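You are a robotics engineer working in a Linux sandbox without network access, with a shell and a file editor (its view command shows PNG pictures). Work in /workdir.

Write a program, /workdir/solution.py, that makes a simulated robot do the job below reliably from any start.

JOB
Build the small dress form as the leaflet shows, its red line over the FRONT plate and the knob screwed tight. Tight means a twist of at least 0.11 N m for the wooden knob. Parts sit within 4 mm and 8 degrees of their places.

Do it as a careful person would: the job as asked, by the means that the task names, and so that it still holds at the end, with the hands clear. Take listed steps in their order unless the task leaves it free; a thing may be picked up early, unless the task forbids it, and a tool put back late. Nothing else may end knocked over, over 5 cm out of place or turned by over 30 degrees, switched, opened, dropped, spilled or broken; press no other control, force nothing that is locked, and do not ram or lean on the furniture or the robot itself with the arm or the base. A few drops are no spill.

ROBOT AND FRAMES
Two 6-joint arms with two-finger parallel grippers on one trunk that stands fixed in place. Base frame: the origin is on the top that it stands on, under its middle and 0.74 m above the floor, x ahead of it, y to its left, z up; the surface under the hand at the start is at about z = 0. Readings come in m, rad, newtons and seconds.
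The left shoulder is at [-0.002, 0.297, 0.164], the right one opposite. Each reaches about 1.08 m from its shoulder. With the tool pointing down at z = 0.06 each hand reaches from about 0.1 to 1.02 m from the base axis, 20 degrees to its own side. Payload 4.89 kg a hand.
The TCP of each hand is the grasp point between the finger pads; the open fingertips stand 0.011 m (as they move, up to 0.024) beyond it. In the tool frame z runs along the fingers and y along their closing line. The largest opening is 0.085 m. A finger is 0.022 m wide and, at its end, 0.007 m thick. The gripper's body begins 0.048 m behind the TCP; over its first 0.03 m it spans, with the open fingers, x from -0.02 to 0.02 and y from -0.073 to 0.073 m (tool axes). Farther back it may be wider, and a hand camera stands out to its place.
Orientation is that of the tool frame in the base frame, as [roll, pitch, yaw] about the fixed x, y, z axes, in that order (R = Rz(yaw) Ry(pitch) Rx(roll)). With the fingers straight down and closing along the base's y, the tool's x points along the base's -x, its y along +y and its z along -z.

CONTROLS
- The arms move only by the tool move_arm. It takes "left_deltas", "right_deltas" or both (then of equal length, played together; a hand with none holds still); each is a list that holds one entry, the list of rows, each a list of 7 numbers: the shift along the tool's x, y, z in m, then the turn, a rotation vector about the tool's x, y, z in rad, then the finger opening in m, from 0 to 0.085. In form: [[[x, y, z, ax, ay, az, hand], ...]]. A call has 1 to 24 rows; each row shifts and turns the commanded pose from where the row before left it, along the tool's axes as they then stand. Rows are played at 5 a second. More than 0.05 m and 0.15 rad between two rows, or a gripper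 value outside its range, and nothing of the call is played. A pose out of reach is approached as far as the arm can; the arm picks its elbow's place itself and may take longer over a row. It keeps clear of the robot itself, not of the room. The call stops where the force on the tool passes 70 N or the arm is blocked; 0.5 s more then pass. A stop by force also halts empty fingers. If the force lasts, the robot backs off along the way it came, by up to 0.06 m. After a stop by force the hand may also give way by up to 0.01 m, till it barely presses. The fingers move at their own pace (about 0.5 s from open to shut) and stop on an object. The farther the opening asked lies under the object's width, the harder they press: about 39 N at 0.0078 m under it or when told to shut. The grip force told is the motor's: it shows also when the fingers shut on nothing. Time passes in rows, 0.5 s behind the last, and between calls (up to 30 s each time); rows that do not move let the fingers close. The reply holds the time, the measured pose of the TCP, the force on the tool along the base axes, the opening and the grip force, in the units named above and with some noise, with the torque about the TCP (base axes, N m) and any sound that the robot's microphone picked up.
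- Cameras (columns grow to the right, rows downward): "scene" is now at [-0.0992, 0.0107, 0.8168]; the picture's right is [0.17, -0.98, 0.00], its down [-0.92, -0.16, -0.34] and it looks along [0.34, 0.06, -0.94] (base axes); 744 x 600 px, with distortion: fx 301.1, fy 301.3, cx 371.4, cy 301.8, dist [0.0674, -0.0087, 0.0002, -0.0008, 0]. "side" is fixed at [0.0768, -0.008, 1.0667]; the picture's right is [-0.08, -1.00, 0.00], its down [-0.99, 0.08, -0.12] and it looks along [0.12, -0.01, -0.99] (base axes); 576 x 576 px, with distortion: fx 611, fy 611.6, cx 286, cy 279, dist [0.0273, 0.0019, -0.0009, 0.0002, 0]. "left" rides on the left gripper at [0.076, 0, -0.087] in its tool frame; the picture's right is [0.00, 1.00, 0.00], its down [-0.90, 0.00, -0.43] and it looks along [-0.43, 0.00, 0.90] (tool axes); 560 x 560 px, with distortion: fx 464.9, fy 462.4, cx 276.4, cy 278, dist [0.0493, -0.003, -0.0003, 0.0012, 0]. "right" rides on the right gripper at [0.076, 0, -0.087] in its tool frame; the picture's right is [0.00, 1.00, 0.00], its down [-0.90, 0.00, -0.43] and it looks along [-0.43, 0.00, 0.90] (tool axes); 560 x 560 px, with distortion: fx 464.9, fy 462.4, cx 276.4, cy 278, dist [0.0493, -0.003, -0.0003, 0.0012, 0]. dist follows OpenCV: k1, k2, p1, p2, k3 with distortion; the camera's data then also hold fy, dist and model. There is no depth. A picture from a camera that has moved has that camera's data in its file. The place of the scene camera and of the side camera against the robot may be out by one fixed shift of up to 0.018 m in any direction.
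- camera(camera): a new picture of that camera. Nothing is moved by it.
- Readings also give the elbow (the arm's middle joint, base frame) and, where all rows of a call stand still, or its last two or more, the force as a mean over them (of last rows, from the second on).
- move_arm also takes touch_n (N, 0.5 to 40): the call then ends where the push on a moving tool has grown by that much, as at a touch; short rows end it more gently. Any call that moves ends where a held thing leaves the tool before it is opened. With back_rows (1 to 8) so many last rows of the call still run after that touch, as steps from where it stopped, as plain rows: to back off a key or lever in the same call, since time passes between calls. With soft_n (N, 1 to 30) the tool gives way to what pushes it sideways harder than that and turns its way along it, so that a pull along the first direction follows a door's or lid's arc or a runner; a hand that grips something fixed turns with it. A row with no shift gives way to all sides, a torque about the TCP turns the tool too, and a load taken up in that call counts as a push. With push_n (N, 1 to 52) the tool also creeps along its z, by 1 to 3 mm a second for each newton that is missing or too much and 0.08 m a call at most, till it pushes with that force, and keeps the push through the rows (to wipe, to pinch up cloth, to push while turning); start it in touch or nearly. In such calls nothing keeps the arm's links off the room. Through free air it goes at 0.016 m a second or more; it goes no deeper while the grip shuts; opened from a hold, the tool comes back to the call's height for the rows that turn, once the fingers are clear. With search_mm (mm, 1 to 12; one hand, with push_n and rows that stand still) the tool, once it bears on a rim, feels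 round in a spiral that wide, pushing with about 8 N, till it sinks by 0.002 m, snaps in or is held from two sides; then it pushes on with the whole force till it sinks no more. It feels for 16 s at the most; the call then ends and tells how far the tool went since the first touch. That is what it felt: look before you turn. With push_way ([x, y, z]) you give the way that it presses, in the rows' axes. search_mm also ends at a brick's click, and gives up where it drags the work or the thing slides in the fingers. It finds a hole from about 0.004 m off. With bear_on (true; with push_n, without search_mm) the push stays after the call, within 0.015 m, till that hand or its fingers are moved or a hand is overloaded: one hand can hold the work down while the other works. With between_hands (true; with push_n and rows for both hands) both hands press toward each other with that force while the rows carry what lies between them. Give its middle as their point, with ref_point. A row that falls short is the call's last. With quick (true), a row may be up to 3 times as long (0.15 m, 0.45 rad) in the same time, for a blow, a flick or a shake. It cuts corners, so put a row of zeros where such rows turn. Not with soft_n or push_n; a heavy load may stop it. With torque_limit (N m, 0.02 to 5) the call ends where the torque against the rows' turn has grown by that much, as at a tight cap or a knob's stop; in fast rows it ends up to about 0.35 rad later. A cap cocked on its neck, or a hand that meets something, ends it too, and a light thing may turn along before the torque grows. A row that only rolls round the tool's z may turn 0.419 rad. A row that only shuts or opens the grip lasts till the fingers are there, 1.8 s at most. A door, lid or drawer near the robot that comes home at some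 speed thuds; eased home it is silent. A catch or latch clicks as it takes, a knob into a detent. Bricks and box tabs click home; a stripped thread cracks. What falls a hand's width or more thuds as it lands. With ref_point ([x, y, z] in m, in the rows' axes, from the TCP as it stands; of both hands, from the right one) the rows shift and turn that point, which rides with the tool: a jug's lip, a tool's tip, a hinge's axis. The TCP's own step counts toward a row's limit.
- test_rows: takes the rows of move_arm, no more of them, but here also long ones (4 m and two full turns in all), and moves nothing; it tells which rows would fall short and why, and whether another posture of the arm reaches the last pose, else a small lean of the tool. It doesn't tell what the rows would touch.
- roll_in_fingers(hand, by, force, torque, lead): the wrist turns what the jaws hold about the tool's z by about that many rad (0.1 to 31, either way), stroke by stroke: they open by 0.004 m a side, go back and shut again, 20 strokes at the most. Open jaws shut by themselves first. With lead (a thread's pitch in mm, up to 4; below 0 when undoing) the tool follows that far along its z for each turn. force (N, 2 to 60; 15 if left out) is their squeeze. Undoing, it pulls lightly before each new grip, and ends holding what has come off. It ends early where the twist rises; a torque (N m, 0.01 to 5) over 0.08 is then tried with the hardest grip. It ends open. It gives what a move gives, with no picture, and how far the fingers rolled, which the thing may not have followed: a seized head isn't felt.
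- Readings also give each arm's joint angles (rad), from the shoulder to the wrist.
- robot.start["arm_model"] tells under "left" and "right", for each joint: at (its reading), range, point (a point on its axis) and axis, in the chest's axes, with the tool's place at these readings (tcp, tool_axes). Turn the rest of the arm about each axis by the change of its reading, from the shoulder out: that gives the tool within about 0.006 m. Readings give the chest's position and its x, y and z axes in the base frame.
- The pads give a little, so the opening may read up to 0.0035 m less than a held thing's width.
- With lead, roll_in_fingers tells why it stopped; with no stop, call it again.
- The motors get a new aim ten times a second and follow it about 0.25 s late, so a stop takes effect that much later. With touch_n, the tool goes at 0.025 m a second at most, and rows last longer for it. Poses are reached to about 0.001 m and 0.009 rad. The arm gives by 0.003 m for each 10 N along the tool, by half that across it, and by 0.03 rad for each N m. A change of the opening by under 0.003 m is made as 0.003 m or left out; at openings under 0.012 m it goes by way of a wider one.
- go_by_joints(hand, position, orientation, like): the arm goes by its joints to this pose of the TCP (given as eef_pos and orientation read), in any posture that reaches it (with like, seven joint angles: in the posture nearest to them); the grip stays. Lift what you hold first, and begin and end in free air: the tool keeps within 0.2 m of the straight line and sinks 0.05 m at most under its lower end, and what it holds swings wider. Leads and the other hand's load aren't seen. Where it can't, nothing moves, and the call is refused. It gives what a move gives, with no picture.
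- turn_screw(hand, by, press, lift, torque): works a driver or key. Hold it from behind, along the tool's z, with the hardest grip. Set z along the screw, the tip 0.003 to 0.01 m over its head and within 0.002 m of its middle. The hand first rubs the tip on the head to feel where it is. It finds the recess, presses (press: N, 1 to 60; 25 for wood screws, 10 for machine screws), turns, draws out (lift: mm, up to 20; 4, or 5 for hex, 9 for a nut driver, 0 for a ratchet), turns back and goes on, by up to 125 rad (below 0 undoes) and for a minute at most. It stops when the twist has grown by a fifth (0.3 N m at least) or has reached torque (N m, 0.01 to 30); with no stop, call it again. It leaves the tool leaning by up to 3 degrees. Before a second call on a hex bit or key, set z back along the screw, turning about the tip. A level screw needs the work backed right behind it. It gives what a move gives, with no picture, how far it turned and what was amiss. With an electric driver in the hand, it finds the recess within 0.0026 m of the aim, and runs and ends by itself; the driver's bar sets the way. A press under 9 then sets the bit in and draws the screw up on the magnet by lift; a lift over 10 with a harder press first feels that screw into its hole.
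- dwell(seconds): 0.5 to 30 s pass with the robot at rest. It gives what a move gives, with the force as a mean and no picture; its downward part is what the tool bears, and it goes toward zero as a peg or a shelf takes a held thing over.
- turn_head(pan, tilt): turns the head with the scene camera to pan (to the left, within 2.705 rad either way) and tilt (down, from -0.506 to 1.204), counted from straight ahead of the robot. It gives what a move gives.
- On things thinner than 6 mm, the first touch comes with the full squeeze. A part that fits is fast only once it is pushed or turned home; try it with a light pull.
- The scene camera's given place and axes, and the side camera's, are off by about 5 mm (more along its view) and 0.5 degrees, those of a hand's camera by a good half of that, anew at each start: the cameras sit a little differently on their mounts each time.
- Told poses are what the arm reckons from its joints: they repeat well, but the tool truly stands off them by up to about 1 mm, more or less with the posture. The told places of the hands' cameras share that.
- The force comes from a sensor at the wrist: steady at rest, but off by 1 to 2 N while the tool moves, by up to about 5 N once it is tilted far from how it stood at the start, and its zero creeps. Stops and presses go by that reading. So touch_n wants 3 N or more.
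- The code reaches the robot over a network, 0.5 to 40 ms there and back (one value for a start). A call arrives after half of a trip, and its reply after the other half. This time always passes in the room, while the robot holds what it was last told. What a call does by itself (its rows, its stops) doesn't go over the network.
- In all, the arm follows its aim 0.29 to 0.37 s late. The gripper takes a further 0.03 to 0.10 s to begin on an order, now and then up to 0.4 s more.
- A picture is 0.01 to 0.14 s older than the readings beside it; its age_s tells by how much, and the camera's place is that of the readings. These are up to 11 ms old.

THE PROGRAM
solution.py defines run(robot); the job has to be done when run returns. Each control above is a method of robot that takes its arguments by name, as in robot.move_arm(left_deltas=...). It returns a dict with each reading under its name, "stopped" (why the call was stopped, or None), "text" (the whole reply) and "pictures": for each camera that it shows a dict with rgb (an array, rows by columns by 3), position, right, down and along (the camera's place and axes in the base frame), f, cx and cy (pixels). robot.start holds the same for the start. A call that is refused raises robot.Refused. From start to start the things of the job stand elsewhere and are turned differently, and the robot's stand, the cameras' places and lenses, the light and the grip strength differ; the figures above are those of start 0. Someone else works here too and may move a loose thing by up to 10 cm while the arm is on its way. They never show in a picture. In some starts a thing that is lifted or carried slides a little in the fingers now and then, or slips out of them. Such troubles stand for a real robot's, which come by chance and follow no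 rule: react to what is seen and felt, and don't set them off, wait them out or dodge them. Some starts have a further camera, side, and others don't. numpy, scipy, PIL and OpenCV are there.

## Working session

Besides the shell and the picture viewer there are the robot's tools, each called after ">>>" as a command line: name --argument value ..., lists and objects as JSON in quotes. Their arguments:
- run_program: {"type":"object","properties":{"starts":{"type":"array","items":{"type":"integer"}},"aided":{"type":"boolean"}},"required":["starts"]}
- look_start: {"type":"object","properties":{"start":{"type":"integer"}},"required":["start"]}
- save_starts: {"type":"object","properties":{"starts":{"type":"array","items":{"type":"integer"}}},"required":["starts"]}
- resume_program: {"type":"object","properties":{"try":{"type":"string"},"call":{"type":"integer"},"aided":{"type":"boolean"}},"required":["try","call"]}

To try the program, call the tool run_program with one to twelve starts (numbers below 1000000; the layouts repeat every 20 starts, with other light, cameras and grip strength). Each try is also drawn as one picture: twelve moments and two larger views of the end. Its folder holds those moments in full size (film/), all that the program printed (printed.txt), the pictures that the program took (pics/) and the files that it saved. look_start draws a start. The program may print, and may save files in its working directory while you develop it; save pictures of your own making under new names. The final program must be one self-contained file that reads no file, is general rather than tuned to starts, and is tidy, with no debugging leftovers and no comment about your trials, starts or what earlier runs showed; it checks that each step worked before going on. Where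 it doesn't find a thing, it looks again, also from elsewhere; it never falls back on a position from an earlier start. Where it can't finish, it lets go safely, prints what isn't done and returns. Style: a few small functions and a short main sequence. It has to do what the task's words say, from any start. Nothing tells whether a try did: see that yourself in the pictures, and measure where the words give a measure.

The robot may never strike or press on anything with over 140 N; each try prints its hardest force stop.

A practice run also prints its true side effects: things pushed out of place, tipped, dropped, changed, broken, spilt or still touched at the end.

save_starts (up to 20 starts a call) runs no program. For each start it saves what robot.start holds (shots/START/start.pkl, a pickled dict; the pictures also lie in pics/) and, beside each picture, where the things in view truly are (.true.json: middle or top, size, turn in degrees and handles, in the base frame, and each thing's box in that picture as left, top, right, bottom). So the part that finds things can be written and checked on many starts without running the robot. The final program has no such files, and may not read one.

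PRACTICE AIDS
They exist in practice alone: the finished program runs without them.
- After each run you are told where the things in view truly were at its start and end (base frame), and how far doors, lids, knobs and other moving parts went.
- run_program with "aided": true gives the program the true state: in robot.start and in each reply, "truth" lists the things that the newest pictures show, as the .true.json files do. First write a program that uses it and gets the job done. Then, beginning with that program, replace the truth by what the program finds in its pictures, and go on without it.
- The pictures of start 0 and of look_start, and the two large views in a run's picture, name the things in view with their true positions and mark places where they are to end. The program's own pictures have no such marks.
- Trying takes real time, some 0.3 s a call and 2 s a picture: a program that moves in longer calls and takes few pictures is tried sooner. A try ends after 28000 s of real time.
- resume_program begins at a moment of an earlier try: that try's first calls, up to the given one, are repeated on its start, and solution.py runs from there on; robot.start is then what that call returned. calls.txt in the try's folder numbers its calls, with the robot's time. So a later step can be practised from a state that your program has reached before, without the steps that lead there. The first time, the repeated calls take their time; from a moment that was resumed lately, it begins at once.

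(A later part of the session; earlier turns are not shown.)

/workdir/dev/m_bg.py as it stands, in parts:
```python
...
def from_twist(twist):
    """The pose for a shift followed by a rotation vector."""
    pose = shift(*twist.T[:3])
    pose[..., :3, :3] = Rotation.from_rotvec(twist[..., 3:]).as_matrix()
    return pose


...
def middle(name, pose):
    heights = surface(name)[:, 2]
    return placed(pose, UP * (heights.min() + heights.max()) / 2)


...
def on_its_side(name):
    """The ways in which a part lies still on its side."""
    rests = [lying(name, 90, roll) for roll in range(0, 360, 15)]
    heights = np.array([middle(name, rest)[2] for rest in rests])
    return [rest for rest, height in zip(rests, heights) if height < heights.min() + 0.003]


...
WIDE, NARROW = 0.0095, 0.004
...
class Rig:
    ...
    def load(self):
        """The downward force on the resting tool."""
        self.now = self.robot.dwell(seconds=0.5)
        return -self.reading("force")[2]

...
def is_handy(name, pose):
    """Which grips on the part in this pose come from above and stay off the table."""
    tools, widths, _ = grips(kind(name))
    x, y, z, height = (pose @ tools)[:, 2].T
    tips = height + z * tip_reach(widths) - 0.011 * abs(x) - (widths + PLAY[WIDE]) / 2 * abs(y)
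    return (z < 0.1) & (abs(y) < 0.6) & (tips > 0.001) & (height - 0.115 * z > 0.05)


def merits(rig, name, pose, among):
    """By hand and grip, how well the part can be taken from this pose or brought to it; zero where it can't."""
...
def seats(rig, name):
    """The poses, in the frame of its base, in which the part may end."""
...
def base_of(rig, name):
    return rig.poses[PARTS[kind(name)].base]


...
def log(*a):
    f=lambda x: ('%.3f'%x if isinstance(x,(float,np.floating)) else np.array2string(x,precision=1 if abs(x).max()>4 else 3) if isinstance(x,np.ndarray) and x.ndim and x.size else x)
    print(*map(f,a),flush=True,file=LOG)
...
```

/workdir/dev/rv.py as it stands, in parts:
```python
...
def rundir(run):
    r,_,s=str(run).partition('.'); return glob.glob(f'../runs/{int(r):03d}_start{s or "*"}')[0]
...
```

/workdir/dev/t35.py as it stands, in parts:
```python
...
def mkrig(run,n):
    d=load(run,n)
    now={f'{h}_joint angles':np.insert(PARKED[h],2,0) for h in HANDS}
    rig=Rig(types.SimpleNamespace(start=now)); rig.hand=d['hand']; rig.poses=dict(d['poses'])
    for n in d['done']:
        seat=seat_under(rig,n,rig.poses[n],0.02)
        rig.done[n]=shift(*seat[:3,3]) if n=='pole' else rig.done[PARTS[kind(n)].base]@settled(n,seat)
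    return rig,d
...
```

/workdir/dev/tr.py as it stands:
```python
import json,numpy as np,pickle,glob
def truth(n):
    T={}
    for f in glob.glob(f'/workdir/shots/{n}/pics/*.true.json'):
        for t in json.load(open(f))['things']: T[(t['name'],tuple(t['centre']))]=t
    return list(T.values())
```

>>> run_program --starts '[230,231,232,233,234,235,236,237,238,239,242,248]'

```text
start 230: the program ran to its end; ended at 1166 s after 437 calls; force stops 0; side effects: none; picture: runs/032_start230/film.png
truly, at the start (base frame, m): iron foot middle [0.168, 0.003, 0.019], turned -105.0 degrees; square pole middle [0.182, 0.291, 0.131], turned -89.0 degrees; pin dish middle [0.167, 0.188, 0.021], turned -89.0 degrees; wooden column middle [0.07, 0.289, 0.029], turned -89.0 degrees; hip piece middle [0.086, -0.154, 0.033], turned -90.0 degrees; waist piece middle [0.087, -0.258, 0.022], turned -88.0 degrees; bust piece middle [0.181, -0.156, 0.046], turned -89.0 degrees; neck plate middle [0.066, 0.221, 0.013], turned -89.0 degrees; arm middle [0.169, -0.281, 0.083], turned -88.0 degrees; arm middle [0.218, -0.279, 0.083], turned -88.0 degrees; wooden knob middle [0.067, 0.155, 0.022], turned -89.0 degrees; dress form leaflet middle [0.403, -0.035, 0.133], turned -79.0 degrees; body parts board middle [0.137, -0.205, 0.067], turned -88.0 degrees
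truly, at the end (base frame, m): iron foot middle [0.168, 0.003, 0.019], turned -105.0 degrees; square pole middle [0.168, 0.003, 0.135], turned -106.0 degrees; pin dish middle [0.168, 0.003, 0.044], turned 74.0 degrees; wooden column middle [0.167, 0.003, 0.063], turned -106.0 degrees; hip piece middle [0.169, 0.003, 0.109], turned -108.0 degrees; waist piece middle [0.168, 0.004, 0.148], turned -108.0 degrees; bust piece middle [0.164, 0.005, 0.2], turned -108.0 degrees; neck plate middle [0.168, 0.004, 0.243], turned 72.0 degrees; arm middle [0.152, -0.046, 0.159], turned -108.0 degrees; arm middle [0.184, 0.055, 0.159], turned 73.0 degrees; wooden knob middle [0.168, 0.004, 0.262], turned 134.0 degrees
END {'MISHAP': 0, 'hunt': 0, 'DROP': 0}

start 231: the program ran to its end; ended at 1032 s after 403 calls; force stops 0; side effects: none; picture: runs/032_start231/film.png
truly, at the start (base frame, m): iron foot middle [0.138, 0.028, 0.019], turned -88.0 degrees; square pole middle [0.181, 0.293, 0.131], turned -90.0 degrees; pin dish middle [0.164, 0.19, 0.021], turned -90.0 degrees; wooden column middle [0.069, 0.293, 0.029], turned -90.0 degrees; hip piece middle [0.105, -0.16, 0.033], turned -92.0 degrees; waist piece middle [0.101, -0.265, 0.022], turned -92.0 degrees; bust piece middle [0.2, -0.167, 0.046], turned -92.0 degrees; neck plate middle [0.064, 0.225, 0.013], turned -90.0 degrees; arm middle [0.179, -0.291, 0.083], turned -92.0 degrees; arm middle [0.23, -0.292, 0.083], turned -92.0 degrees; wooden knob middle [0.064, 0.159, 0.022], turned -90.0 degrees; dress form leaflet middle [0.39, -0.013, 0.133], turned -86.0 degrees; body parts board middle [0.154, -0.214, 0.067], turned -92.0 degrees
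truly, at the end (base frame, m): iron foot middle [0.137, 0.028, 0.019], turned -88.0 degrees; square pole middle [0.137, 0.027, 0.135], turned -89.0 degrees; pin dish middle [0.137, 0.027, 0.044], turned 1.0 degrees; wooden column middle [0.138, 0.027, 0.063], turned 1.0 degrees; hip piece middle [0.139, 0.027, 0.109], turned -90.0 degrees; waist piece middle [0.137, 0.027, 0.148], turned -90.0 degrees; bust piece middle [0.134, 0.027, 0.2], turned -90.0 degrees; neck plate middle [0.137, 0.027, 0.243], turned -180.0 degrees; arm middle [0.137, -0.027, 0.159], turned -91.0 degrees; arm middle [0.137, 0.081, 0.159], turned 91.0 degrees; wooden knob middle [0.137, 0.027, 0.262], turned -31.0 degrees
END {'MISHAP': 0, 'hunt': 0, 'DROP': 0}

start 232: the program ran to its end; ended at 1241 s after 479 calls; force stops 0; side effects: none; picture: runs/032_start232/film.png
truly, at the start (base frame, m): iron foot middle [0.162, -0.038, 0.019], turned -86.0 degrees; square pole middle [0.182, 0.291, 0.131], turned -90.0 degrees; pin dish middle [0.164, 0.188, 0.021], turned -90.0 degrees; wooden column middle [0.07, 0.292, 0.029], turned -90.0 degrees; hip piece middle [0.073, -0.176, 0.033], turned -89.0 degrees; waist piece middle [0.074, -0.28, 0.022], turned -89.0 degrees; bust piece middle [0.168, -0.178, 0.046], turned -88.0 degrees; neck plate middle [0.064, 0.224, 0.013], turned -90.0 degrees; arm middle [0.155, -0.302, 0.083], turned -88.0 degrees; arm middle [0.205, -0.301, 0.083], turned -88.0 degrees; wooden knob middle [0.064, 0.158, 0.022], turned -90.0 degrees; dress form leaflet middle [0.375, -0.037, 0.133], turned -82.0 degrees
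truly, at the end (base frame, m): iron foot middle [0.162, -0.038, 0.019], turned -86.0 degrees; square pole middle [0.161, -0.037, 0.135], turned -86.0 degrees; pin dish middle [0.162, -0.038, 0.044], turned -86.0 degrees; wooden column middle [0.162, -0.038, 0.063], turned 94.0 degrees; hip piece middle [0.163, -0.038, 0.109], turned -86.0 degrees; waist piece middle [0.161, -0.037, 0.148], turned -86.0 degrees; bust piece middle [0.158, -0.038, 0.2], turned -86.0 degrees; neck plate middle [0.161, -0.037, 0.243], turned 94.0 degrees; arm middle [0.158, 0.017, 0.159], turned 94.0 degrees; arm middle [0.165, -0.091, 0.159], turned -86.0 degrees; wooden knob middle [0.161, -0.037, 0.262], turned -29.0 degrees
END {'MISHAP': 1, 'hunt': 1, 'DROP': 0}

start 233: the program ran to its end; ended at 1224 s after 445 calls; force stops 0; side effects: none; picture: runs/032_start233/film.png
truly, at the start (base frame, m): iron foot middle [0.151, -0.006, 0.019], turned -118.0 degrees; square pole middle [0.182, 0.303, 0.131], turned -90.0 degrees; pin dish middle [0.166, 0.2, 0.021], turned -90.0 degrees; wooden column middle [0.07, 0.302, 0.029], turned -90.0 degrees; hip piece middle [0.25, -0.274, 0.033], turned -63.0 degrees; waist piece middle [0.296, -0.367, 0.022], turned -63.0 degrees; bust piece middle [0.337, -0.234, 0.046], turned -62.0 degrees; neck plate middle [0.066, 0.234, 0.013], turned -90.0 degrees; arm middle [0.378, -0.352, 0.083], turned -63.0 degrees; arm middle [0.422, -0.33, 0.083], turned -63.0 degrees; wooden knob middle [0.066, 0.168, 0.022], turned -90.0 degrees; dress form leaflet middle [0.417, 0.046, 0.133], turned -77.0 degrees; body parts board middle [0.318, -0.297, 0.067], turned -63.0 degrees
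truly, at the end (base frame, m): iron foot middle [0.151, -0.006, 0.019], turned -118.0 degrees; square pole middle [0.151, -0.006, 0.135], turned -119.0 degrees; pin dish middle [0.151, -0.006, 0.044], turned 61.0 degrees; wooden column middle [0.151, -0.006, 0.063], turned 60.0 degrees; hip piece middle [0.152, -0.007, 0.109], turned -120.0 degrees; waist piece middle [0.151, -0.006, 0.148], turned -121.0 degrees; bust piece middle [0.148, -0.004, 0.2], turned -121.0 degrees; neck plate middle [0.151, -0.006, 0.243], turned 59.0 degrees; arm middle [0.125, -0.051, 0.159], turned -121.0 degrees; arm middle [0.179, 0.04, 0.159], turned 61.0 degrees; wooden knob middle [0.151, -0.005, 0.262], turned 119.0 degrees
END {'MISHAP': 0, 'hunt': 1, 'DROP': 0}

start 234: the program ran to its end; ended at 999 s after 399 calls; force stops 0; side effects: none; picture: runs/032_start234/film.png
truly, at the start (base frame, m): iron foot middle [0.158, -0.026, 0.019], turned -107.0 degrees; square pole middle [0.181, 0.293, 0.131], turned -90.0 degrees; pin dish middle [0.164, 0.19, 0.021], turned -90.0 degrees; wooden column middle [0.069, 0.293, 0.029], turned -90.0 degrees; hip piece middle [0.073, -0.176, 0.033], turned -89.0 degrees; waist piece middle [0.074, -0.28, 0.022], turned -89.0 degrees; bust piece middle [0.168, -0.178, 0.046], turned -88.0 degrees; neck plate middle [0.064, 0.225, 0.013], turned -90.0 degrees; arm middle [0.155, -0.302, 0.083], turned -88.0 degrees; arm middle [0.205, -0.301, 0.083], turned -88.0 degrees; wooden knob middle [0.064, 0.159, 0.022], turned -90.0 degrees; dress form leaflet middle [0.412, 0.006, 0.133], turned -97.0 degrees
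truly, at the end (base frame, m): iron foot middle [0.158, -0.026, 0.019], turned -107.0 degrees; square pole middle [0.158, -0.025, 0.135], turned -109.0 degrees; pin dish middle [0.158, -0.026, 0.044], turned -108.0 degrees; wooden column middle [0.158, -0.026, 0.063], turned 72.0 degrees; hip piece middle [0.159, -0.026, 0.109], turned -109.0 degrees; waist piece middle [0.157, -0.025, 0.148], turned -109.0 degrees; bust piece middle [0.154, -0.023, 0.2], turned -110.0 degrees; neck plate middle [0.157, -0.024, 0.243], turned 70.0 degrees; arm middle [0.139, -0.075, 0.159], turned -111.0 degrees; arm middle [0.175, 0.025, 0.159], turned 70.0 degrees; wooden knob middle [0.157, -0.024, 0.262], turned -106.0 degrees
END {'MISHAP': 0, 'hunt': 0, 'DROP': 0}

start 235: the program ran to its end; ended at 1176 s after 456 calls; force stops 0; side effects: none; picture: runs/032_start235/film.png
truly, at the start (base frame, m): iron foot middle [0.143, 0.024, 0.019], turned -80.0 degrees; square pole middle [0.181, 0.303, 0.131], turned -90.0 degrees; pin dish middle [0.163, 0.2, 0.021], turned -90.0 degrees; wooden column middle [0.069, 0.303, 0.029], turned -90.0 degrees; hip piece middle [0.11, -0.187, 0.033], turned -96.0 degrees; waist piece middle [0.097, -0.29, 0.022], turned -96.0 degrees; bust piece middle [0.204, -0.201, 0.046], turned -96.0 degrees; neck plate middle [0.063, 0.235, 0.013], turned -90.0 degrees; arm middle [0.174, -0.322, 0.083], turned -96.0 degrees; arm middle [0.225, -0.328, 0.083], turned -96.0 degrees; wooden knob middle [0.063, 0.169, 0.022], turned -90.0 degrees; dress form leaflet middle [0.368, -0.006, 0.133], turned -84.0 degrees; body parts board middle [0.154, -0.244, 0.067], turned -96.0 degrees
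truly, at the end (base frame, m): iron foot middle [0.144, 0.024, 0.019], turned -82.0 degrees; square pole middle [0.145, 0.025, 0.135], turned -84.0 degrees; pin dish middle [0.144, 0.025, 0.044], turned -83.0 degrees; wooden column middle [0.144, 0.024, 0.063], turned 6.0 degrees; hip piece middle [0.146, 0.025, 0.109], turned -84.0 degrees; waist piece middle [0.145, 0.025, 0.148], turned -83.0 degrees; bust piece middle [0.142, 0.025, 0.2], turned -84.0 degrees; neck plate middle [0.146, 0.026, 0.243], turned 6.0 degrees; arm middle [0.151, -0.028, 0.159], turned -84.0 degrees; arm middle [0.14, 0.078, 0.159], turned 96.0 degrees; wooden knob middle [0.145, 0.026, 0.262], turned -21.0 degrees
END {'MISHAP': 1, 'hunt': 0, 'DROP': 0}

start 236: the program ran to its end; ended at 1008 s after 410 calls; force stops 0; side effects: form neck on the floor; picture: runs/032_start236/film.png
truly, at the start (base frame, m): iron foot middle [0.139, 0.008, 0.019], turned -93.0 degrees; square pole middle [0.175, 0.295, 0.131], turned -92.0 degrees; pin dish middle [0.155, 0.193, 0.021], turned -92.0 degrees; wooden column middle [0.063, 0.299, 0.029], turned -92.0 degrees; hip piece middle [0.091, -0.182, 0.033], turned -69.0 degrees; waist piece middle [0.126, -0.28, 0.022], turned -69.0 degrees; bust piece middle [0.181, -0.151, 0.046], turned -71.0 degrees; neck plate middle [0.056, 0.231, 0.013], turned -92.0 degrees; arm middle [0.21, -0.273, 0.083], turned -69.0 degrees; arm middle [0.256, -0.256, 0.083], turned -69.0 degrees; wooden knob middle [0.054, 0.165, 0.022], turned -92.0 degrees; dress form leaflet middle [0.386, -0.008, 0.133], turned -99.0 degrees; body parts board middle [0.156, -0.212, 0.067], turned -69.0 degrees
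truly, at the end (base frame, m): iron foot middle [0.139, 0.008, 0.019], turned -93.0 degrees; square pole middle [0.141, 0.008, 0.135], turned -92.0 degrees; pin dish middle [0.14, 0.008, 0.044], turned -94.0 degrees; wooden column middle [0.14, 0.008, 0.063], turned -3.0 degrees; hip piece middle [0.142, 0.008, 0.109], turned -92.0 degrees; waist piece middle [0.14, 0.008, 0.148], turned -92.0 degrees; bust piece middle [0.138, 0.009, 0.2], turned -92.0 degrees; neck plate middle [-0.222, 0.088, -0.735], turned 98.0 degrees; arm middle [0.211, -0.273, 0.083], turned -69.0 degrees; arm middle [0.258, -0.256, 0.083], turned -69.0 degrees; wooden knob middle [0.054, 0.165, 0.022], turned -92.0 degrees; body parts board middle [0.157, -0.212, 0.067], turned -69.0 degrees
CRASH Abort()

start 237: the program ran to its end; ended at 921 s after 270 calls; force stops 0; side effects: none; picture: runs/032_start237/film.png
truly, at the start (base frame, m): iron foot middle [0.169, -0.01, 0.019], turned -76.0 degrees; square pole middle [0.181, 0.293, 0.131], turned -90.0 degrees; pin dish middle [0.164, 0.19, 0.021], turned -90.0 degrees; wooden column middle [0.069, 0.293, 0.029], turned -90.0 degrees; hip piece middle [0.076, -0.156, 0.033], turned -89.0 degrees; waist piece middle [0.077, -0.26, 0.022], turned -89.0 degrees; bust piece middle [0.171, -0.158, 0.046], turned -89.0 degrees; neck plate middle [0.064, 0.225, 0.013], turned -90.0 degrees; arm middle [0.157, -0.283, 0.083], turned -89.0 degrees; arm middle [0.207, -0.281, 0.083], turned -89.0 degrees; wooden knob middle [0.064, 0.159, 0.022], turned -90.0 degrees; dress form leaflet middle [0.359, -0.003, 0.133], turned -91.0 degrees; body parts board middle [0.127, -0.207, 0.067], turned -89.0 degrees
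truly, at the end (base frame, m): iron foot middle [0.169, -0.01, 0.019], turned -76.0 degrees; square pole middle [0.169, -0.008, 0.135], turned 14.0 degrees; pin dish middle [0.169, -0.01, 0.044], turned -167.0 degrees; wooden column middle [0.169, -0.01, 0.063], turned -76.0 degrees; hip piece middle [0.67, 0.357, 0.025], turned 75.0 degrees; waist piece middle [0.076, -0.26, 0.022], turned -88.0 degrees; bust piece middle [0.17, -0.158, 0.046], turned -88.0 degrees; neck plate middle [0.064, 0.225, 0.013], turned -90.0 degrees; arm middle [0.157, -0.283, 0.083], turned -88.0 degrees; arm middle [0.207, -0.281, 0.083], turned -88.0 degrees; wooden knob middle [0.064, 0.158, 0.022], turned -90.0 degrees; folded teal t-shirt middle [0.256, 0.776, 0.03], turned -89.0 degrees; folded teal t-shirt middle [0.262, 0.782, 0.01], turned -91.0 degrees
CRASH Abort()

start 238: the program ran to its end; ended at 1043 s after 410 calls; force stops 0; side effects: none; picture: runs/032_start238/film.png
truly, at the start (base frame, m): iron foot middle [0.147, -0.003, 0.019], turned -72.0 degrees; square pole middle [0.182, 0.293, 0.131], turned -92.0 degrees; pin dish middle [0.161, 0.19, 0.021], turned -92.0 degrees; wooden column middle [0.07, 0.297, 0.029], turned -92.0 degrees; hip piece middle [0.094, -0.16, 0.033], turned -92.0 degrees; waist piece middle [0.088, -0.264, 0.022], turned -93.0 degrees; bust piece middle [0.189, -0.169, 0.046], turned -93.0 degrees; neck plate middle [0.062, 0.229, 0.013], turned -92.0 degrees; arm middle [0.166, -0.292, 0.083], turned -93.0 degrees; arm middle [0.216, -0.294, 0.083], turned -93.0 degrees; wooden knob middle [0.06, 0.163, 0.022], turned -92.0 degrees; dress form leaflet middle [0.388, -0.02, 0.133], turned -104.0 degrees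; body parts board middle [0.142, -0.215, 0.067], turned -93.0 degrees
truly, at the end (base frame, m): iron foot middle [0.147, -0.003, 0.019], turned -72.0 degrees; square pole middle [0.146, -0.002, 0.135], turned -72.0 degrees; pin dish middle [0.147, -0.003, 0.044], turned -162.0 degrees; wooden column middle [0.147, -0.002, 0.063], turned 18.0 degrees; hip piece middle [0.148, -0.002, 0.109], turned -73.0 degrees; waist piece middle [0.146, -0.002, 0.148], turned -73.0 degrees; bust piece middle [0.143, -0.002, 0.2], turned -73.0 degrees; neck plate middle [0.146, -0.001, 0.243], turned 107.0 degrees; arm middle [0.162, -0.054, 0.159], turned -74.0 degrees; arm middle [0.131, 0.049, 0.159], turned 107.0 degrees; wooden knob middle [0.146, -0.001, 0.262], turned -13.0 degrees
END {'MISHAP': 0, 'hunt': 0, 'DROP': 0}

start 239: the program ran to its end; ended at 2098 s after 730 calls; force stops 0; side effects: none; picture: runs/032_start239/film.png
truly, at the start (base frame, m): iron foot middle [0.182, 0.011, 0.019], turned -113.0 degrees; square pole middle [0.231, 0.293, 0.131], turned -90.0 degrees; pin dish middle [0.214, 0.19, 0.021], turned -90.0 degrees; wooden column middle [0.119, 0.293, 0.029], turned -90.0 degrees; hip piece middle [0.109, -0.16, 0.033], turned -101.0 degrees; waist piece middle [0.087, -0.262, 0.022], turned -101.0 degrees; bust piece middle [0.202, -0.183, 0.046], turned -101.0 degrees; neck plate middle [0.114, 0.225, 0.013], turned -90.0 degrees; arm middle [0.161, -0.302, 0.083], turned -101.0 degrees; arm middle [0.21, -0.311, 0.083], turned -101.0 degrees; wooden knob middle [0.114, 0.159, 0.022], turned -90.0 degrees; dress form leaflet middle [0.454, 0.028, 0.133], turned -98.0 degrees; stand parts board middle [0.169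, 0.225, 0.017], turned -90.0 degrees
truly, at the end (base frame, m): iron foot middle [0.182, 0.011, 0.019], turned -113.0 degrees; square pole middle [0.181, 0.011, 0.135], turned -112.0 degrees; pin dish middle [0.182, 0.011, 0.044], turned -24.0 degrees; wooden column middle [0.182, 0.011, 0.063], turned -113.0 degrees; hip piece middle [0.183, 0.011, 0.109], turned -114.0 degrees; waist piece middle [0.181, 0.012, 0.148], turned -114.0 degrees; bust piece middle [0.178, 0.013, 0.2], turned -114.0 degrees; neck plate middle [0.181, 0.012, 0.243], turned 156.0 degrees; arm middle [0.162, -0.301, 0.083], turned -101.0 degrees; arm middle [0.396, 0.3, 0.01], turned 113.0 degrees; wooden knob middle [0.181, 0.012, 0.262], turned -112.0 degrees
Stopped: no way to build in the first arm: it slipped out of the fingers. Not done: first arm, second arm.
END {'MISHAP': 2, 'hunt': 2, 'DROP': 0}

start 242: the program ran to its end; ended at 1176 s after 451 calls; force stops 0; side effects: none; picture: runs/032_start242/film.png
truly, at the start (base frame, m): iron foot middle [0.141, -0.008, 0.019], turned -81.0 degrees; square pole middle [0.181, 0.293, 0.131], turned -90.0 degrees; pin dish middle [0.164, 0.19, 0.021], turned -90.0 degrees; wooden column middle [0.069, 0.293, 0.029], turned -90.0 degrees; hip piece middle [0.093, -0.167, 0.033], turned -95.0 degrees; waist piece middle [0.082, -0.271, 0.022], turned -95.0 degrees; bust piece middle [0.187, -0.18, 0.046], turned -96.0 degrees; neck plate middle [0.064, 0.225, 0.013], turned -90.0 degrees; arm middle [0.159, -0.302, 0.083], turned -95.0 degrees; arm middle [0.21, -0.307, 0.083], turned -95.0 degrees; wooden knob middle [0.064, 0.159, 0.022], turned -90.0 degrees; dress form leaflet middle [0.388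, 0.001, 0.133], turned -84.0 degrees; body parts board middle [0.138, -0.224, 0.067], turned -95.0 degrees
truly, at the end (base frame, m): iron foot middle [0.141, -0.008, 0.019], turned -81.0 degrees; square pole middle [0.14, -0.008, 0.135], turned -82.0 degrees; pin dish middle [0.141, -0.008, 0.044], turned -82.0 degrees; wooden column middle [0.141, -0.008, 0.063], turned 8.0 degrees; hip piece middle [0.142, -0.008, 0.109], turned -83.0 degrees; waist piece middle [0.139, -0.008, 0.148], turned -83.0 degrees; bust piece middle [0.136, -0.008, 0.2], turned -82.0 degrees; neck plate middle [0.139, -0.007, 0.243], turned -83.0 degrees; arm middle [0.132, 0.046, 0.159], turned 98.0 degrees; arm middle [0.146, -0.061, 0.159], turned -82.0 degrees; wooden knob middle [0.139, -0.008, 0.262], turned 104.0 degrees
END {'MISHAP': 3, 'hunt': 2, 'DROP': 0}

start 248: the program ran to its end; ended at 1244 s after 491 calls; force stops 0; side effects: none; picture: runs/032_start248/film.png
truly, at the start (base frame, m): iron foot middle [0.146, -0.027, 0.019], turned -79.0 degrees; square pole middle [0.179, 0.298, 0.131], turned -94.0 degrees; pin dish middle [0.154, 0.196, 0.021], turned -94.0 degrees; wooden column middle [0.067, 0.306, 0.029], turned -94.0 degrees; hip piece middle [0.106, -0.187, 0.033], turned -97.0 degrees; waist piece middle [0.092, -0.29, 0.022], turned -99.0 degrees; bust piece middle [0.199, -0.202, 0.046], turned -97.0 degrees; neck plate middle [0.057, 0.238, 0.013], turned -94.0 degrees; arm middle [0.17, -0.324, 0.083], turned -97.0 degrees; arm middle [0.22, -0.329, 0.083], turned -97.0 degrees; wooden knob middle [0.052, 0.173, 0.022], turned -94.0 degrees; dress form leaflet middle [0.396, -0.032, 0.133], turned -103.0 degrees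; body parts board middle [0.15, -0.245, 0.067], turned -97.0 degrees
truly, at the end (base frame, m): iron foot middle [0.146, -0.027, 0.019], turned -79.0 degrees; square pole middle [0.146, -0.027, 0.135], turned -79.0 degrees; pin dish middle [0.146, -0.027, 0.044], turned -79.0 degrees; wooden column middle [0.146, -0.027, 0.063], turned 11.0 degrees; hip piece middle [0.147, -0.027, 0.109], turned -79.0 degrees; waist piece middle [0.145, -0.027, 0.148], turned -79.0 degrees; bust piece middle [0.142, -0.027, 0.2], turned -80.0 degrees; neck plate middle [0.145, -0.026, 0.243], turned 100.0 degrees; arm middle [0.154, -0.081, 0.159], turned -83.0 degrees; arm middle [0.137, 0.025, 0.159], turned 100.0 degrees; wooden knob middle [0.145, -0.026, 0.262], turned 29.0 degrees
END {'MISHAP': 0, 'hunt': 0, 'DROP': 0}
```

```bash
cd /workdir; cat dev/o1.txt; echo; awk '/===== neck plate/{p=1} p' runs/032_start236/log.txt | grep -v "^plan.* 0 0" | cut -c1-170 | head -24; echo; grep -v "^plan.* 0 0\|^travel" runs/032_start237/log.txt | awk '/===== pole/{p=1} p' | cut -c1-200 | grep -v "^snap\|^relocate\|^in hand\|^base\|^lifted\|^gap" | head -60
```

```text
pole [150, 390] off 0
dish [21, 381] off 0
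column [22, 92, 142] off 2
hip [23, 33, 113, 193, 333, 363, 373] off 1
waist [4, 94, 174, 194] off 1
bust [85] off 0
neck plate [6, 16, 86, 146] off 1
knob [97, 117, 147] off 6
first arm [] off 0
second arm [199, 389] off 0

===== neck plate 632.000
travel left [ 1.552 -0.441  2.647  2.054  1.989 -1.209] [0.036 0.032] 3
snap 78 637.000
relocate neck plate [ 1.335 -1.26  -0.164 -0.018  0.041 -0.835] 0.833 True
plan neck plate 4 76
take neck plate left [    3.1    -0.6    27.8 -3089.2   304.3   324.7] 0.030
travel left [ 1.085 -0.571  2.631  1.901  1.707  2.441] [0.032 0.036] 2
snap 79 649.100
relocate neck plate [ 0.08  -0.093 -0.037 -0.003 -0.127  0.082] 0.811 True
gap 0.029 27.2 [-1.   1.1 -0.2]
lifted neck plate 0.029 0.500
lifted neck plate 0.029 0.600
snap 80 660.500
in hand neck plate [ 0.174  0.005 -0.099  0.946  3.63  -0.823] 0.836
snap 81 660.500
peep [54 37 51 56 65 64 62 51 49  0 49 57 69 73 67 48  2] [1 1 1 1 1 1 1 1 1 1 1 1 1 1 1 1 1]
travel left [ 0.979 -0.235  1.748  1.352  1.431 -2.406] [0.03  0.036] 2
MISHAP it slipped out of the fingers
SOUND heard thud, thud
travel left [ 0.901 -0.53   2.308  1.808  1.537 -0.844] [0.036 0.036] 2
snap 82 677.300
travel left [ 1.22  -0.397  2.241  1.873  1.606  0.87 ] [0.036 0.025] 2
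snap 83 681.200
hunt neck plate [0.109 0.055 0.   ] [(0.72, [86.0, 13.0, 16.0])]

===== pole 133.100
plan pole 4 15
take pole right [   0.     9.1  126.7 1872.5 1872.5 -590.4] 0.010
peep [108  60 188 195 217 157  50  18  28  52 230 218 209 191  26   0   0] [1 1 1 1 1 1 1 1 1 1 1 1 1 0 1 1 1]
try (0, 0) 0.000 False 5.907 [ 0.6  0.1 -0.4]
stopped: stopped in row 11 (right hand): the force on the tool changed by as much as was asked; the commanded pose now lies on the row's line, as far along as the tool got
seat -0.212 [0.3 0.4 1.2]
seated pole [  0.3   0.3  -0.4 -22.5   1.1  -9.6] 0 0
===== dish 201.800
plan dish 4 4
take dish right [   -1.3    -6.3    21.3 -1642.   2000.8   549.4] 0.058
peep [128 125 157 174 124 131 102  90  97 127 181 206 187 134  44   0  26] [1 1 1 1 1 1 1 1 1 1 1 1 1 1 1 1 1]
try (0, 0) 0.000 False 202.952 [ 0.1 -0.2  0. ]
stopped: stopped in row 8 (right hand): the force on the tool changed by as much as was asked; the commanded pose now lies on the row's line, as far along as the tool got
seat 0.834 [0.4 0.1 1.1]
seated dish [ 0.277 -1.429  0.585 -2.52   0.868 -2.113] 0 0
===== column 267.900
plan column 4 7
take column left [    9.     -1.8    39.9 -2907.6   286.4   972.9] 0.028
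peep [106 109  79  29  73 103 133 149 109 114   0   0   0 100 156 179 166] [1 1 1 1 1 1 1 1 1 1 1 1 1 0 0 1 1]
try (0, 0) 0.000 False 198.087 [1.4 0.3 1. ]
stopped: stopped in row 10 (left hand): the force on the tool changed by as much as was asked; the commanded pose now lies on the row's line, as far along as the tool got
seat 0.619 [0.5 1.5 0.7]
seated column [ -0.6   0.2   0.3  -0.5 -12.5  -2.8] 0 0
===== hip 363.800
plan hip 1 0
plan hip 10 20
take hip left [    3.      1.4    27.7    -0.  -2879.8    -0. ] 0.054
MISHAP it slipped out of the fingers
hunt hip [0.467 0.366 0.   ] []
hunt hip [0.44 0.45 0.  ] []
hunt hip [0.44 0.27 0.  ] [(0.49, [355.0, 246.0, 36.0])]
hunt hip [0.6  0.45 0.  ] [(0.95, [657.0, 360.0, 26.0]), (0.42, [652.0, 369.0, 37.0]), (0.41, [647.0, 372.0, 45.0])]
inspect hip [  656.7   360.1    50.2 -2358.  -2066.3    13.5] 0.820 True
plan hip 1 0
plan hip 1 0
push hip left [  604.3   381.7    37.8  -993.   2351.4 -1094.1] [38.2 -8.9  0. ]
stopped: stopped in row 10 (left hand): the force on the tool changed by as much as was asked; the commanded pose now lies on the row's line, as far along as the tool got
inspect hip [  667.4   356.2    50.4 -2496.2 -1890.3     2.9] 0.000 True
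hunt hip [0.667 0.356 0.   ] [(0.56, [667.0, 341.0, 45.0]), (0.46, [661.0, 444.0, 35.0])]
inspect hip [  661.9   369.3    40.5  1036.4 -1516.8  1334.8] 0.400 True
hunt hip [0.6  0.27 0.  ] [(0.45, [668.0, 343.0, 41.0])]
hunt hip [0.6  0.45 0.  ] [(0.78, [670.0, 356.0, 26.0]), (0.41, [664.0, 371.0, 50.0]), (0.42, [655.0, 393.0, 53.0])]
inspect hip [  670.    355.9    50.   1883.3 -2487.6   -21. ] 0.000 True
hunt hip [0.44 0.27 0.  ] []
hunt hip [0.44 0.45 0.  ] []
hunt hip [0.6  0.09 0.  ] []
hunt hip [0.6  0.63 0.  ] [(0.43, [655.0, 575.0, 35.0])]
hunt hip [0.44 0.09 0.  ] []
hunt hip [0.44 0.63 0.  ] [(0.45, [333.0, 733.0, 30.0])]
hunt hip [0.26 0.27 0.  ] [(0.44, [171.0, 302.0, 50.0]), (0.41, [187.0, 285.0, 23.0])]
hunt hip [0.26 0.45 0.  ] []
hunt hip [ 0.6  -0.09  0.  ] []
hunt hip [0.6  0.81 0.  ] []
Traceback (most recent call last):
  File "solution.py", line 1678, in run
    try: _run(robot); log('END',N); print('END',N)
         ~~~~^^^^^^^
  File "solution.py", line 1628, in run
    build_in(rig, name)
```

```bash
cd /workdir; grep -v "^plan.* 0 0\|^travel" runs/032_start239/log.txt | awk '/===== first arm/{p=1} p' | cut -c1-170 | grep -v "^snap\|^relocate\|^base\|^lifted\|^gap\|^stopped" | head -90
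```

```text
===== first arm 971.600
plan first arm 2 12
take first arm left [   5.6    1.5   -3.4 3114.7  410.1   -0. ] 0.021
in hand first arm [ -0.3  -0.7  -0.4 -11.9   0.7 -47.1] 0.854
peep [ 35 101 132 140 151 117   1  27  26 124 176 161 203 125   0  50  30] [0 0 0 0 0 1 1 1 1 1 0 0 1 1 1 1 1]
MISHAP it slipped out of the fingers
hunt first arm [ 0.311 -0.322  0.   ] [(0.86, [298.0, -337.0, 11.0]), (0.62, [274.0, -321.0, 41.0]), (0.59, [227.0, -317.0, 11.0]), (0.52, [238.0, -231.0, 9.0]), (0.49, [
inspect first arm [  357.3  -350.6    12.2  -855.   1413.8 -1197.8] 0.795 True
plan first arm 2 0
plan first arm 2 0
plan first arm 10 71
take first arm left [   -5.4   -20.    -50.  -1399.4 -1073.8 -1399.4] 0.019
in hand first arm [  0.3   0.2  -0.1   3.9   4.3 -31.5] 0.847
in hand first arm [ 0.7 -0.1  0.5 -4.9 -0.6  8.6] 0.822
set down True [ 0.4  0.1  0.2  3.2  4.1 -2.8]
inspect first arm [  369.2  -299.4    12.3  -451.8  1711.2 -1620.9] 0.843 True
plan first arm 2 0
plan first arm 2 0
plan first arm 10 325
take first arm right [   -7.6   -13.6   -20.  -1399.4 -1073.8 -1399.4] 0.029
in hand first arm [  1.7  -0.3   0.   -2.9   8.9 -21. ] 0.850
in hand first arm [  0.3   0.5  -1.9 -18.1   3.7 -11. ] 0.813
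set down True [ 0.3  1.4 -0.4 -3.6  4.3 -5.7]
inspect first arm [  353.8   420.8    12.  -1224.    965.5  -623.5] 0.857 True
plan first arm 2 0
plan first arm 2 0
plan first arm 10 160
take first arm right [   -7.6   -13.6   -20.  -1014.2  1321.7  1014.2] 0.029
in hand first arm [  0.9  -0.8  -0.1  22.8  11.3 -40.1] 0.811
in hand first arm [ -0.2  -1.4   0.6   5.2   2.7 -25. ] 0.918
set down True [-0.086 -1.668  0.449  0.147  3.085 -3.498]
inspect first arm [  494.3  -304.7    12.   -544.9  1656.3 -1518.2] 0.879 True
plan first arm 2 0
plan first arm 2 0
plan first arm 10 177
take first arm right [   -7.6   -13.6   -20.  -1014.2  1321.7  1014.2] 0.029
in hand first arm [  0.6  -0.8  -0.3   5.7  12.8 -39.8] 0.877
in hand first arm [ -0.4   1.1  -0.9 -21.3   5.3   5.1] 0.873
set down True [ 0.1  0.7 -0.4 -5.4 -4.1  1.3]
inspect first arm [  354.1   372.     12.2 -1452.5   457.5   -72.2] 0.898 True
plan first arm 2 0
plan first arm 2 0
plan first arm 10 472
take first arm right [   -7.6   -13.6   -20.  -1014.2  1321.7  1014.2] 0.029
in hand first arm [  0.7  -0.6  -0.5   3.1  14.2 -19.2] 0.813
in hand first arm [ -0.   -0.1   0.4  -8.6   1.  -10.7] 0.853
set down True [ 0.6  0.  -0.2 -6.5  2.   5.1]
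inspect first arm [  416.5  -243.3    11.8 -1447.6   479.1   -85.2] 0.890 True
plan first arm 2 0
plan first arm 2 0
plan first arm 10 88
take first arm right [   -8.9   -18.4   -20.  -1014.2  1321.7  1014.2] 0.029
in hand first arm [  0.5  -0.6  -0.4  -9.8  12.5 -17.7] 0.848
in hand first arm [-0.2 -0.3  2.2  7.7 -2.5 -2.9] 0.785
set down True [ 0.211 -0.549 -0.008 -0.288 -1.814 -0.092]
inspect first arm [  321.5   313.8    12.4    44.2  1949.5 -1988.1] 0.901 True
plan first arm 2 0
plan first arm 2 0
plan first arm 10 386
take first arm right [   -7.6   -13.6   -20.  -1014.2  1321.7  1014.2] 0.029
in hand first arm [  1.   -1.5  -1.1  30.1  10.4 -42.1] 0.780
in hand first arm [ -1.5   1.1  -0.7  31.4 -13.6  -9.2] 0.861
set down True [-0.282 -0.906  0.171  0.98  -2.209 -2.412]
inspect first arm [  289.1   241.6    12.2 -1170.6 -1402.4  1749. ] 0.897 True
plan first arm 2 0
plan first arm 2 0
plan first arm 10 346
take first arm right [   -7.6   -13.6   -20.  -1014.2  1321.7  1014.2] 0.029
in hand first arm [ -0.7   2.5   1.4 -67.2  -0.5  20.9] 0.842
in hand first arm [ 1.3 -1.4 -0.2 36.8  6.3  1.2] 0.771
set down True [ 0.4  1.7 -0.1 -8.2  0.2 -4.1]
inspect first arm [  400.3   341.8    12.3  -493.4  1687.1 -1574.8] 0.907 True
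plan first arm 2 0
plan first arm 2 0
plan first arm 10 335
take first arm left [   -7.6   -13.6   -20.  -1014.2  1321.7  1014.2] 0.029
in hand first arm [  1.4  -1.5  -1.4  -1.4  34.2 -48.7] 0.797
in hand first arm [ -0.4  -0.9   0.5  23.7  -3.9 -19.8] 0.878
set down True [-0.3 -1.2 -0.1 -5.3  2.3 -1.5]
inspect first arm [  237.8  -440.3    11.9  -865.7 -1789.6  2054.9] 0.911 True
plan first arm 2 0
plan first arm 2 0
plan first arm 10 267
take first arm left [   -8.9   -18.4   -20.  -1399.4 -1073.8 -1399.4] 0.029
in hand first arm [ -0.1   0.7  -0.7 -15.8  -3.5  -3.2] 0.835
in hand first arm [ -0.9   0.2  -1.9 -15.4   7.5   4.1] 0.682
set down True [ 0.838  1.026 -0.124 -0.569 -1.574 -2.292]
inspect first arm [  298.8    89.1    12.  -1488.    316.5    95.6] 0.861 True
plan first arm 2 0
plan first arm 2 0
```

```bash
cd /workdir/dev; cat > t50.py <<'E'
from t35 import *
import re
for run in ('32.239','28.174','27.140','32.232','32.242'):
    snaps=[]; sd=False; print(run)
    for l in open(rundir(run)+'/log.txt'):
        if l.startswith('snap'): snaps.append(int(l.split()[1]))
        if l.startswith('set down'): sd=True
        if l.startswith('hunt'): sd=False
        g=re.match(r'inspect (.*? arm) \[(.*)\] (\S+)',l)
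        if g:
            P=from_twist(np.array(g[2].split(),float)/1000); G=load(run,snaps[-3])['poses'][g[1]]
            f=lambda T:'roll %4.0f tilt %3.0f'%(np.degrees(np.arctan2(T[2,0],T[2,1])),np.degrees(np.arcsin(T[2,2])))
            print('  set' if sd else '  fell',f(G),'->',f(P),g[3],(middle('arm',P)*1000).round())
for r in on_its_side('arm'): print(round(np.degrees(np.arctan2(r[2,0],r[2,1]))),end=' ')
rig,d=mkrig('32.239',len(glob.glob(rundir('32.239')+'/v*.pkl'))-8); name='first arm'
m.log=lambda *a:None
for margin in (WIDE,NARROW):
    rig.margin=margin
    seating=np.max([merits(rig,name,base_of(rig,name)@s,True) for s in seats(rig,name)],0)
    print('\nseating',(seating>0).sum(1))
    for r in on_its_side('arm'): print(round(np.degrees(np.arctan2(r[2,0],r[2,1]))),((seating>0)*is_handy(name,r)).sum(1),end=' ')
E
python t50.py
```

```text
32.239
  fell roll -176 tilt   3 -> roll -165 tilt   3 0.795 [ 298. -337.    9.]
  set roll -165 tilt   3 -> roll -165 tilt   3 0.843 [ 327. -256.    9.]
  set roll -165 tilt   3 -> roll -164 tilt   3 0.857 [301. 391.   9.]
  set roll -164 tilt   3 -> roll -164 tilt   3 0.879 [ 447. -268.    9.]
  set roll -164 tilt   2 -> roll -165 tilt   3 0.898 [333. 315.   9.]
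  set roll -165 tilt   2 -> roll -165 tilt   3 0.890 [ 394. -300.    9.]
  set roll -165 tilt   3 -> roll -165 tilt   3 0.901 [308. 373.   9.]
  set roll -165 tilt   3 -> roll -165 tilt   3 0.897 [344. 268.   9.]
  set roll -165 tilt   2 -> roll -165 tilt   3 0.907 [355. 382.   9.]
  set roll -165 tilt   3 -> roll -165 tilt   3 0.911 [ 274. -392.    9.]
  set roll -166 tilt   3 -> roll -165 tilt   3 0.861 [290.  29.   9.]
  set roll -165 tilt   2 -> roll -165 tilt   3 0.885 [357. 342.   9.]
  set roll -165 tilt   3 -> roll -165 tilt   3 0.812 [ 328. -384.    9.]
28.174
  fell roll -105 tilt   4 -> roll -105 tilt   3 0.937 [ 277. -206.    9.]
  set roll  -45 tilt   0 -> roll  -45 tilt   3 0.801 [386. 401.   9.]
  set roll   15 tilt  -0 -> roll   15 tilt   3 0.937 [426. 394.   9.]
27.140
  fell roll   98 tilt  90 -> roll  -48 tilt  85 0.510 [170.  77. 165.]
  fell roll    2 tilt   4 -> roll   35 tilt   6 0.905 [187. 101.  12.]
  fell roll   98 tilt  90 -> roll -169 tilt  85 0.521 [169.  80. 168.]
  fell roll   14 tilt   4 -> roll   14 tilt   2 0.914 [215. 108.  10.]
  fell roll   14 tilt   4 -> roll   14 tilt   3 0.922 [332. 300.   9.]
  set roll   14 tilt   3 -> roll   15 tilt   3 0.895 [ 247. -310.    9.]
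32.232
32.242
0 15 165 180 -165 -150 -135 -120 -105 -90 -75 -60 -45 -30 -15 
seating [ 67 101]
0 [0 0] 15 [0 2] 165 [0 0] 180 [0 0] -165 [0 0] -150 [0 0] -135 [0 0] -120 [0 0] -105 [0 0] -90 [0 0] -75 [0 0] -60 [0 0] -45 [0 0] -30 [0 0] -15 [0 0] 
seating [ 74 113]
0 [0 0] 15 [0 3] 165 [0 2] 180 [0 0] -165 [0 0] -150 [0 0] -135 [0 0] -120 [0 0] -105 [0 0] -90 [0 0] -75 [0 0] -60 [0 0] -45 [0 0] -30 [0 0] -15 [0 0] 
```

```bash
cd /workdir/dev; grep -n "^snap\|^inspect hip\|^push" ../runs/032_start237/log.txt | awk -F: '$1>150' | head -24 | cut -c1-100; grep camera ../runs/032_start237/calls.txt | sed -n 52,62p; cat tplan.py
```

```text
153:snap 40 362.000
155:snap 41 363.800
160:snap 42 368.900
167:snap 43 389.700
172:snap 44 401.900
177:snap 45 418.200
179:snap 46 422.800
182:snap 47 440.200
184:snap 48 445.100
187:snap 49 464.700
189:snap 50 469.300
192:snap 51 489.000
194:snap 52 493.700
197:snap 53 517.700
199:snap 54 520.300
201:snap 55 521.800
202:inspect hip [  656.7   360.1    50.2 -2358.  -2066.3    13.5] 0.820 True
219:push hip left [  604.3   381.7    37.8  -993.   2351.4 -1094.1] [38.2 -8.9  0. ]
223:snap 56 553.000
225:snap 57 556.500
227:snap 58 558.000
228:inspect hip [  667.4   356.2    50.4 -2496.2 -1890.3     2.9] 0.000 True
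230:snap 59 571.100
232:snap 60 573.100
184 493.7 s camera
186 517.7 s camera
188 520.4 s camera
190 521.8 s camera
198 553.1 s camera
200 556.5 s camera
202 558.0 s camera
204 571.1 s camera
206 573.1 s camera
208 592.5 s camera
210 595.9 s camera
import sys,time,pickle
from m import *
import m
from tr import truth
m.log=lambda *a:None
def setup(n):
    class R: start=pickle.load(open(f'../shots/{n}/start.pkl','rb'))
    rig=Rig(R); P=true_poses(truth(n))
    P['stand board']=P['dish']@shift(-.0347,-.0451,-.014)
    if 'body board' not in P: P['body board']=P['hip']@shift(.052,.0525,-.008)
    rig.poses={k:P[k] for k in('foot','leaflet','stand board','body board')}
    for b in PEGS: rig.poses.update({k:P[b]@T for k,T in on_pegs(b).items()})
    if n%20==0: rig.poses['bust']=P['bust']
    return rig
def solve(rig,name,out):
    try:
      for k in range(5):
        p=plan(rig,name)
        if p is None: raise Mishap()
        hand,g,seat,final=p; rig.hand=hand; G=grips(kind(name)); grip=G[0][g]; T=rig.poses[name]@grip
        out.append('%s %s%d/%d%s'%(name[:4],hand[0],np.degrees(np.arctan2(-T[0,1],T[1,1]))%360,round(np.degrees(np.arctan2(grip[2,0],-grip[2,2]))),'*' if G[2][g]>=20 else ''))
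        if final: return seat
        rig.poses[name]=seat; out[-1]+=' >%.2f,%.2f%s'%(*seat[:2,3],'L' if seat[2,2]<.5 else '')
    except Mishap: pass
    out.append(name[:5]+' XXXX'); return seats(rig,name)[0]
if __name__=='__main__':
  for n in map(int,sys.argv[1:]):
    rig=setup(n); out=[]; t=time.time()
    for name in STEPS:
        seat=solve(rig,name,out); rig.done[name]=shift(*seat[:3,3]) if name=='pole' else rig.done[PARTS[kind(name)].base]@settled(name,seat); rig.poses[name]=nominal(rig,name)
    print(n,'|'.join(out),'%.0fs'%(time.time()-t),flush=True)
```

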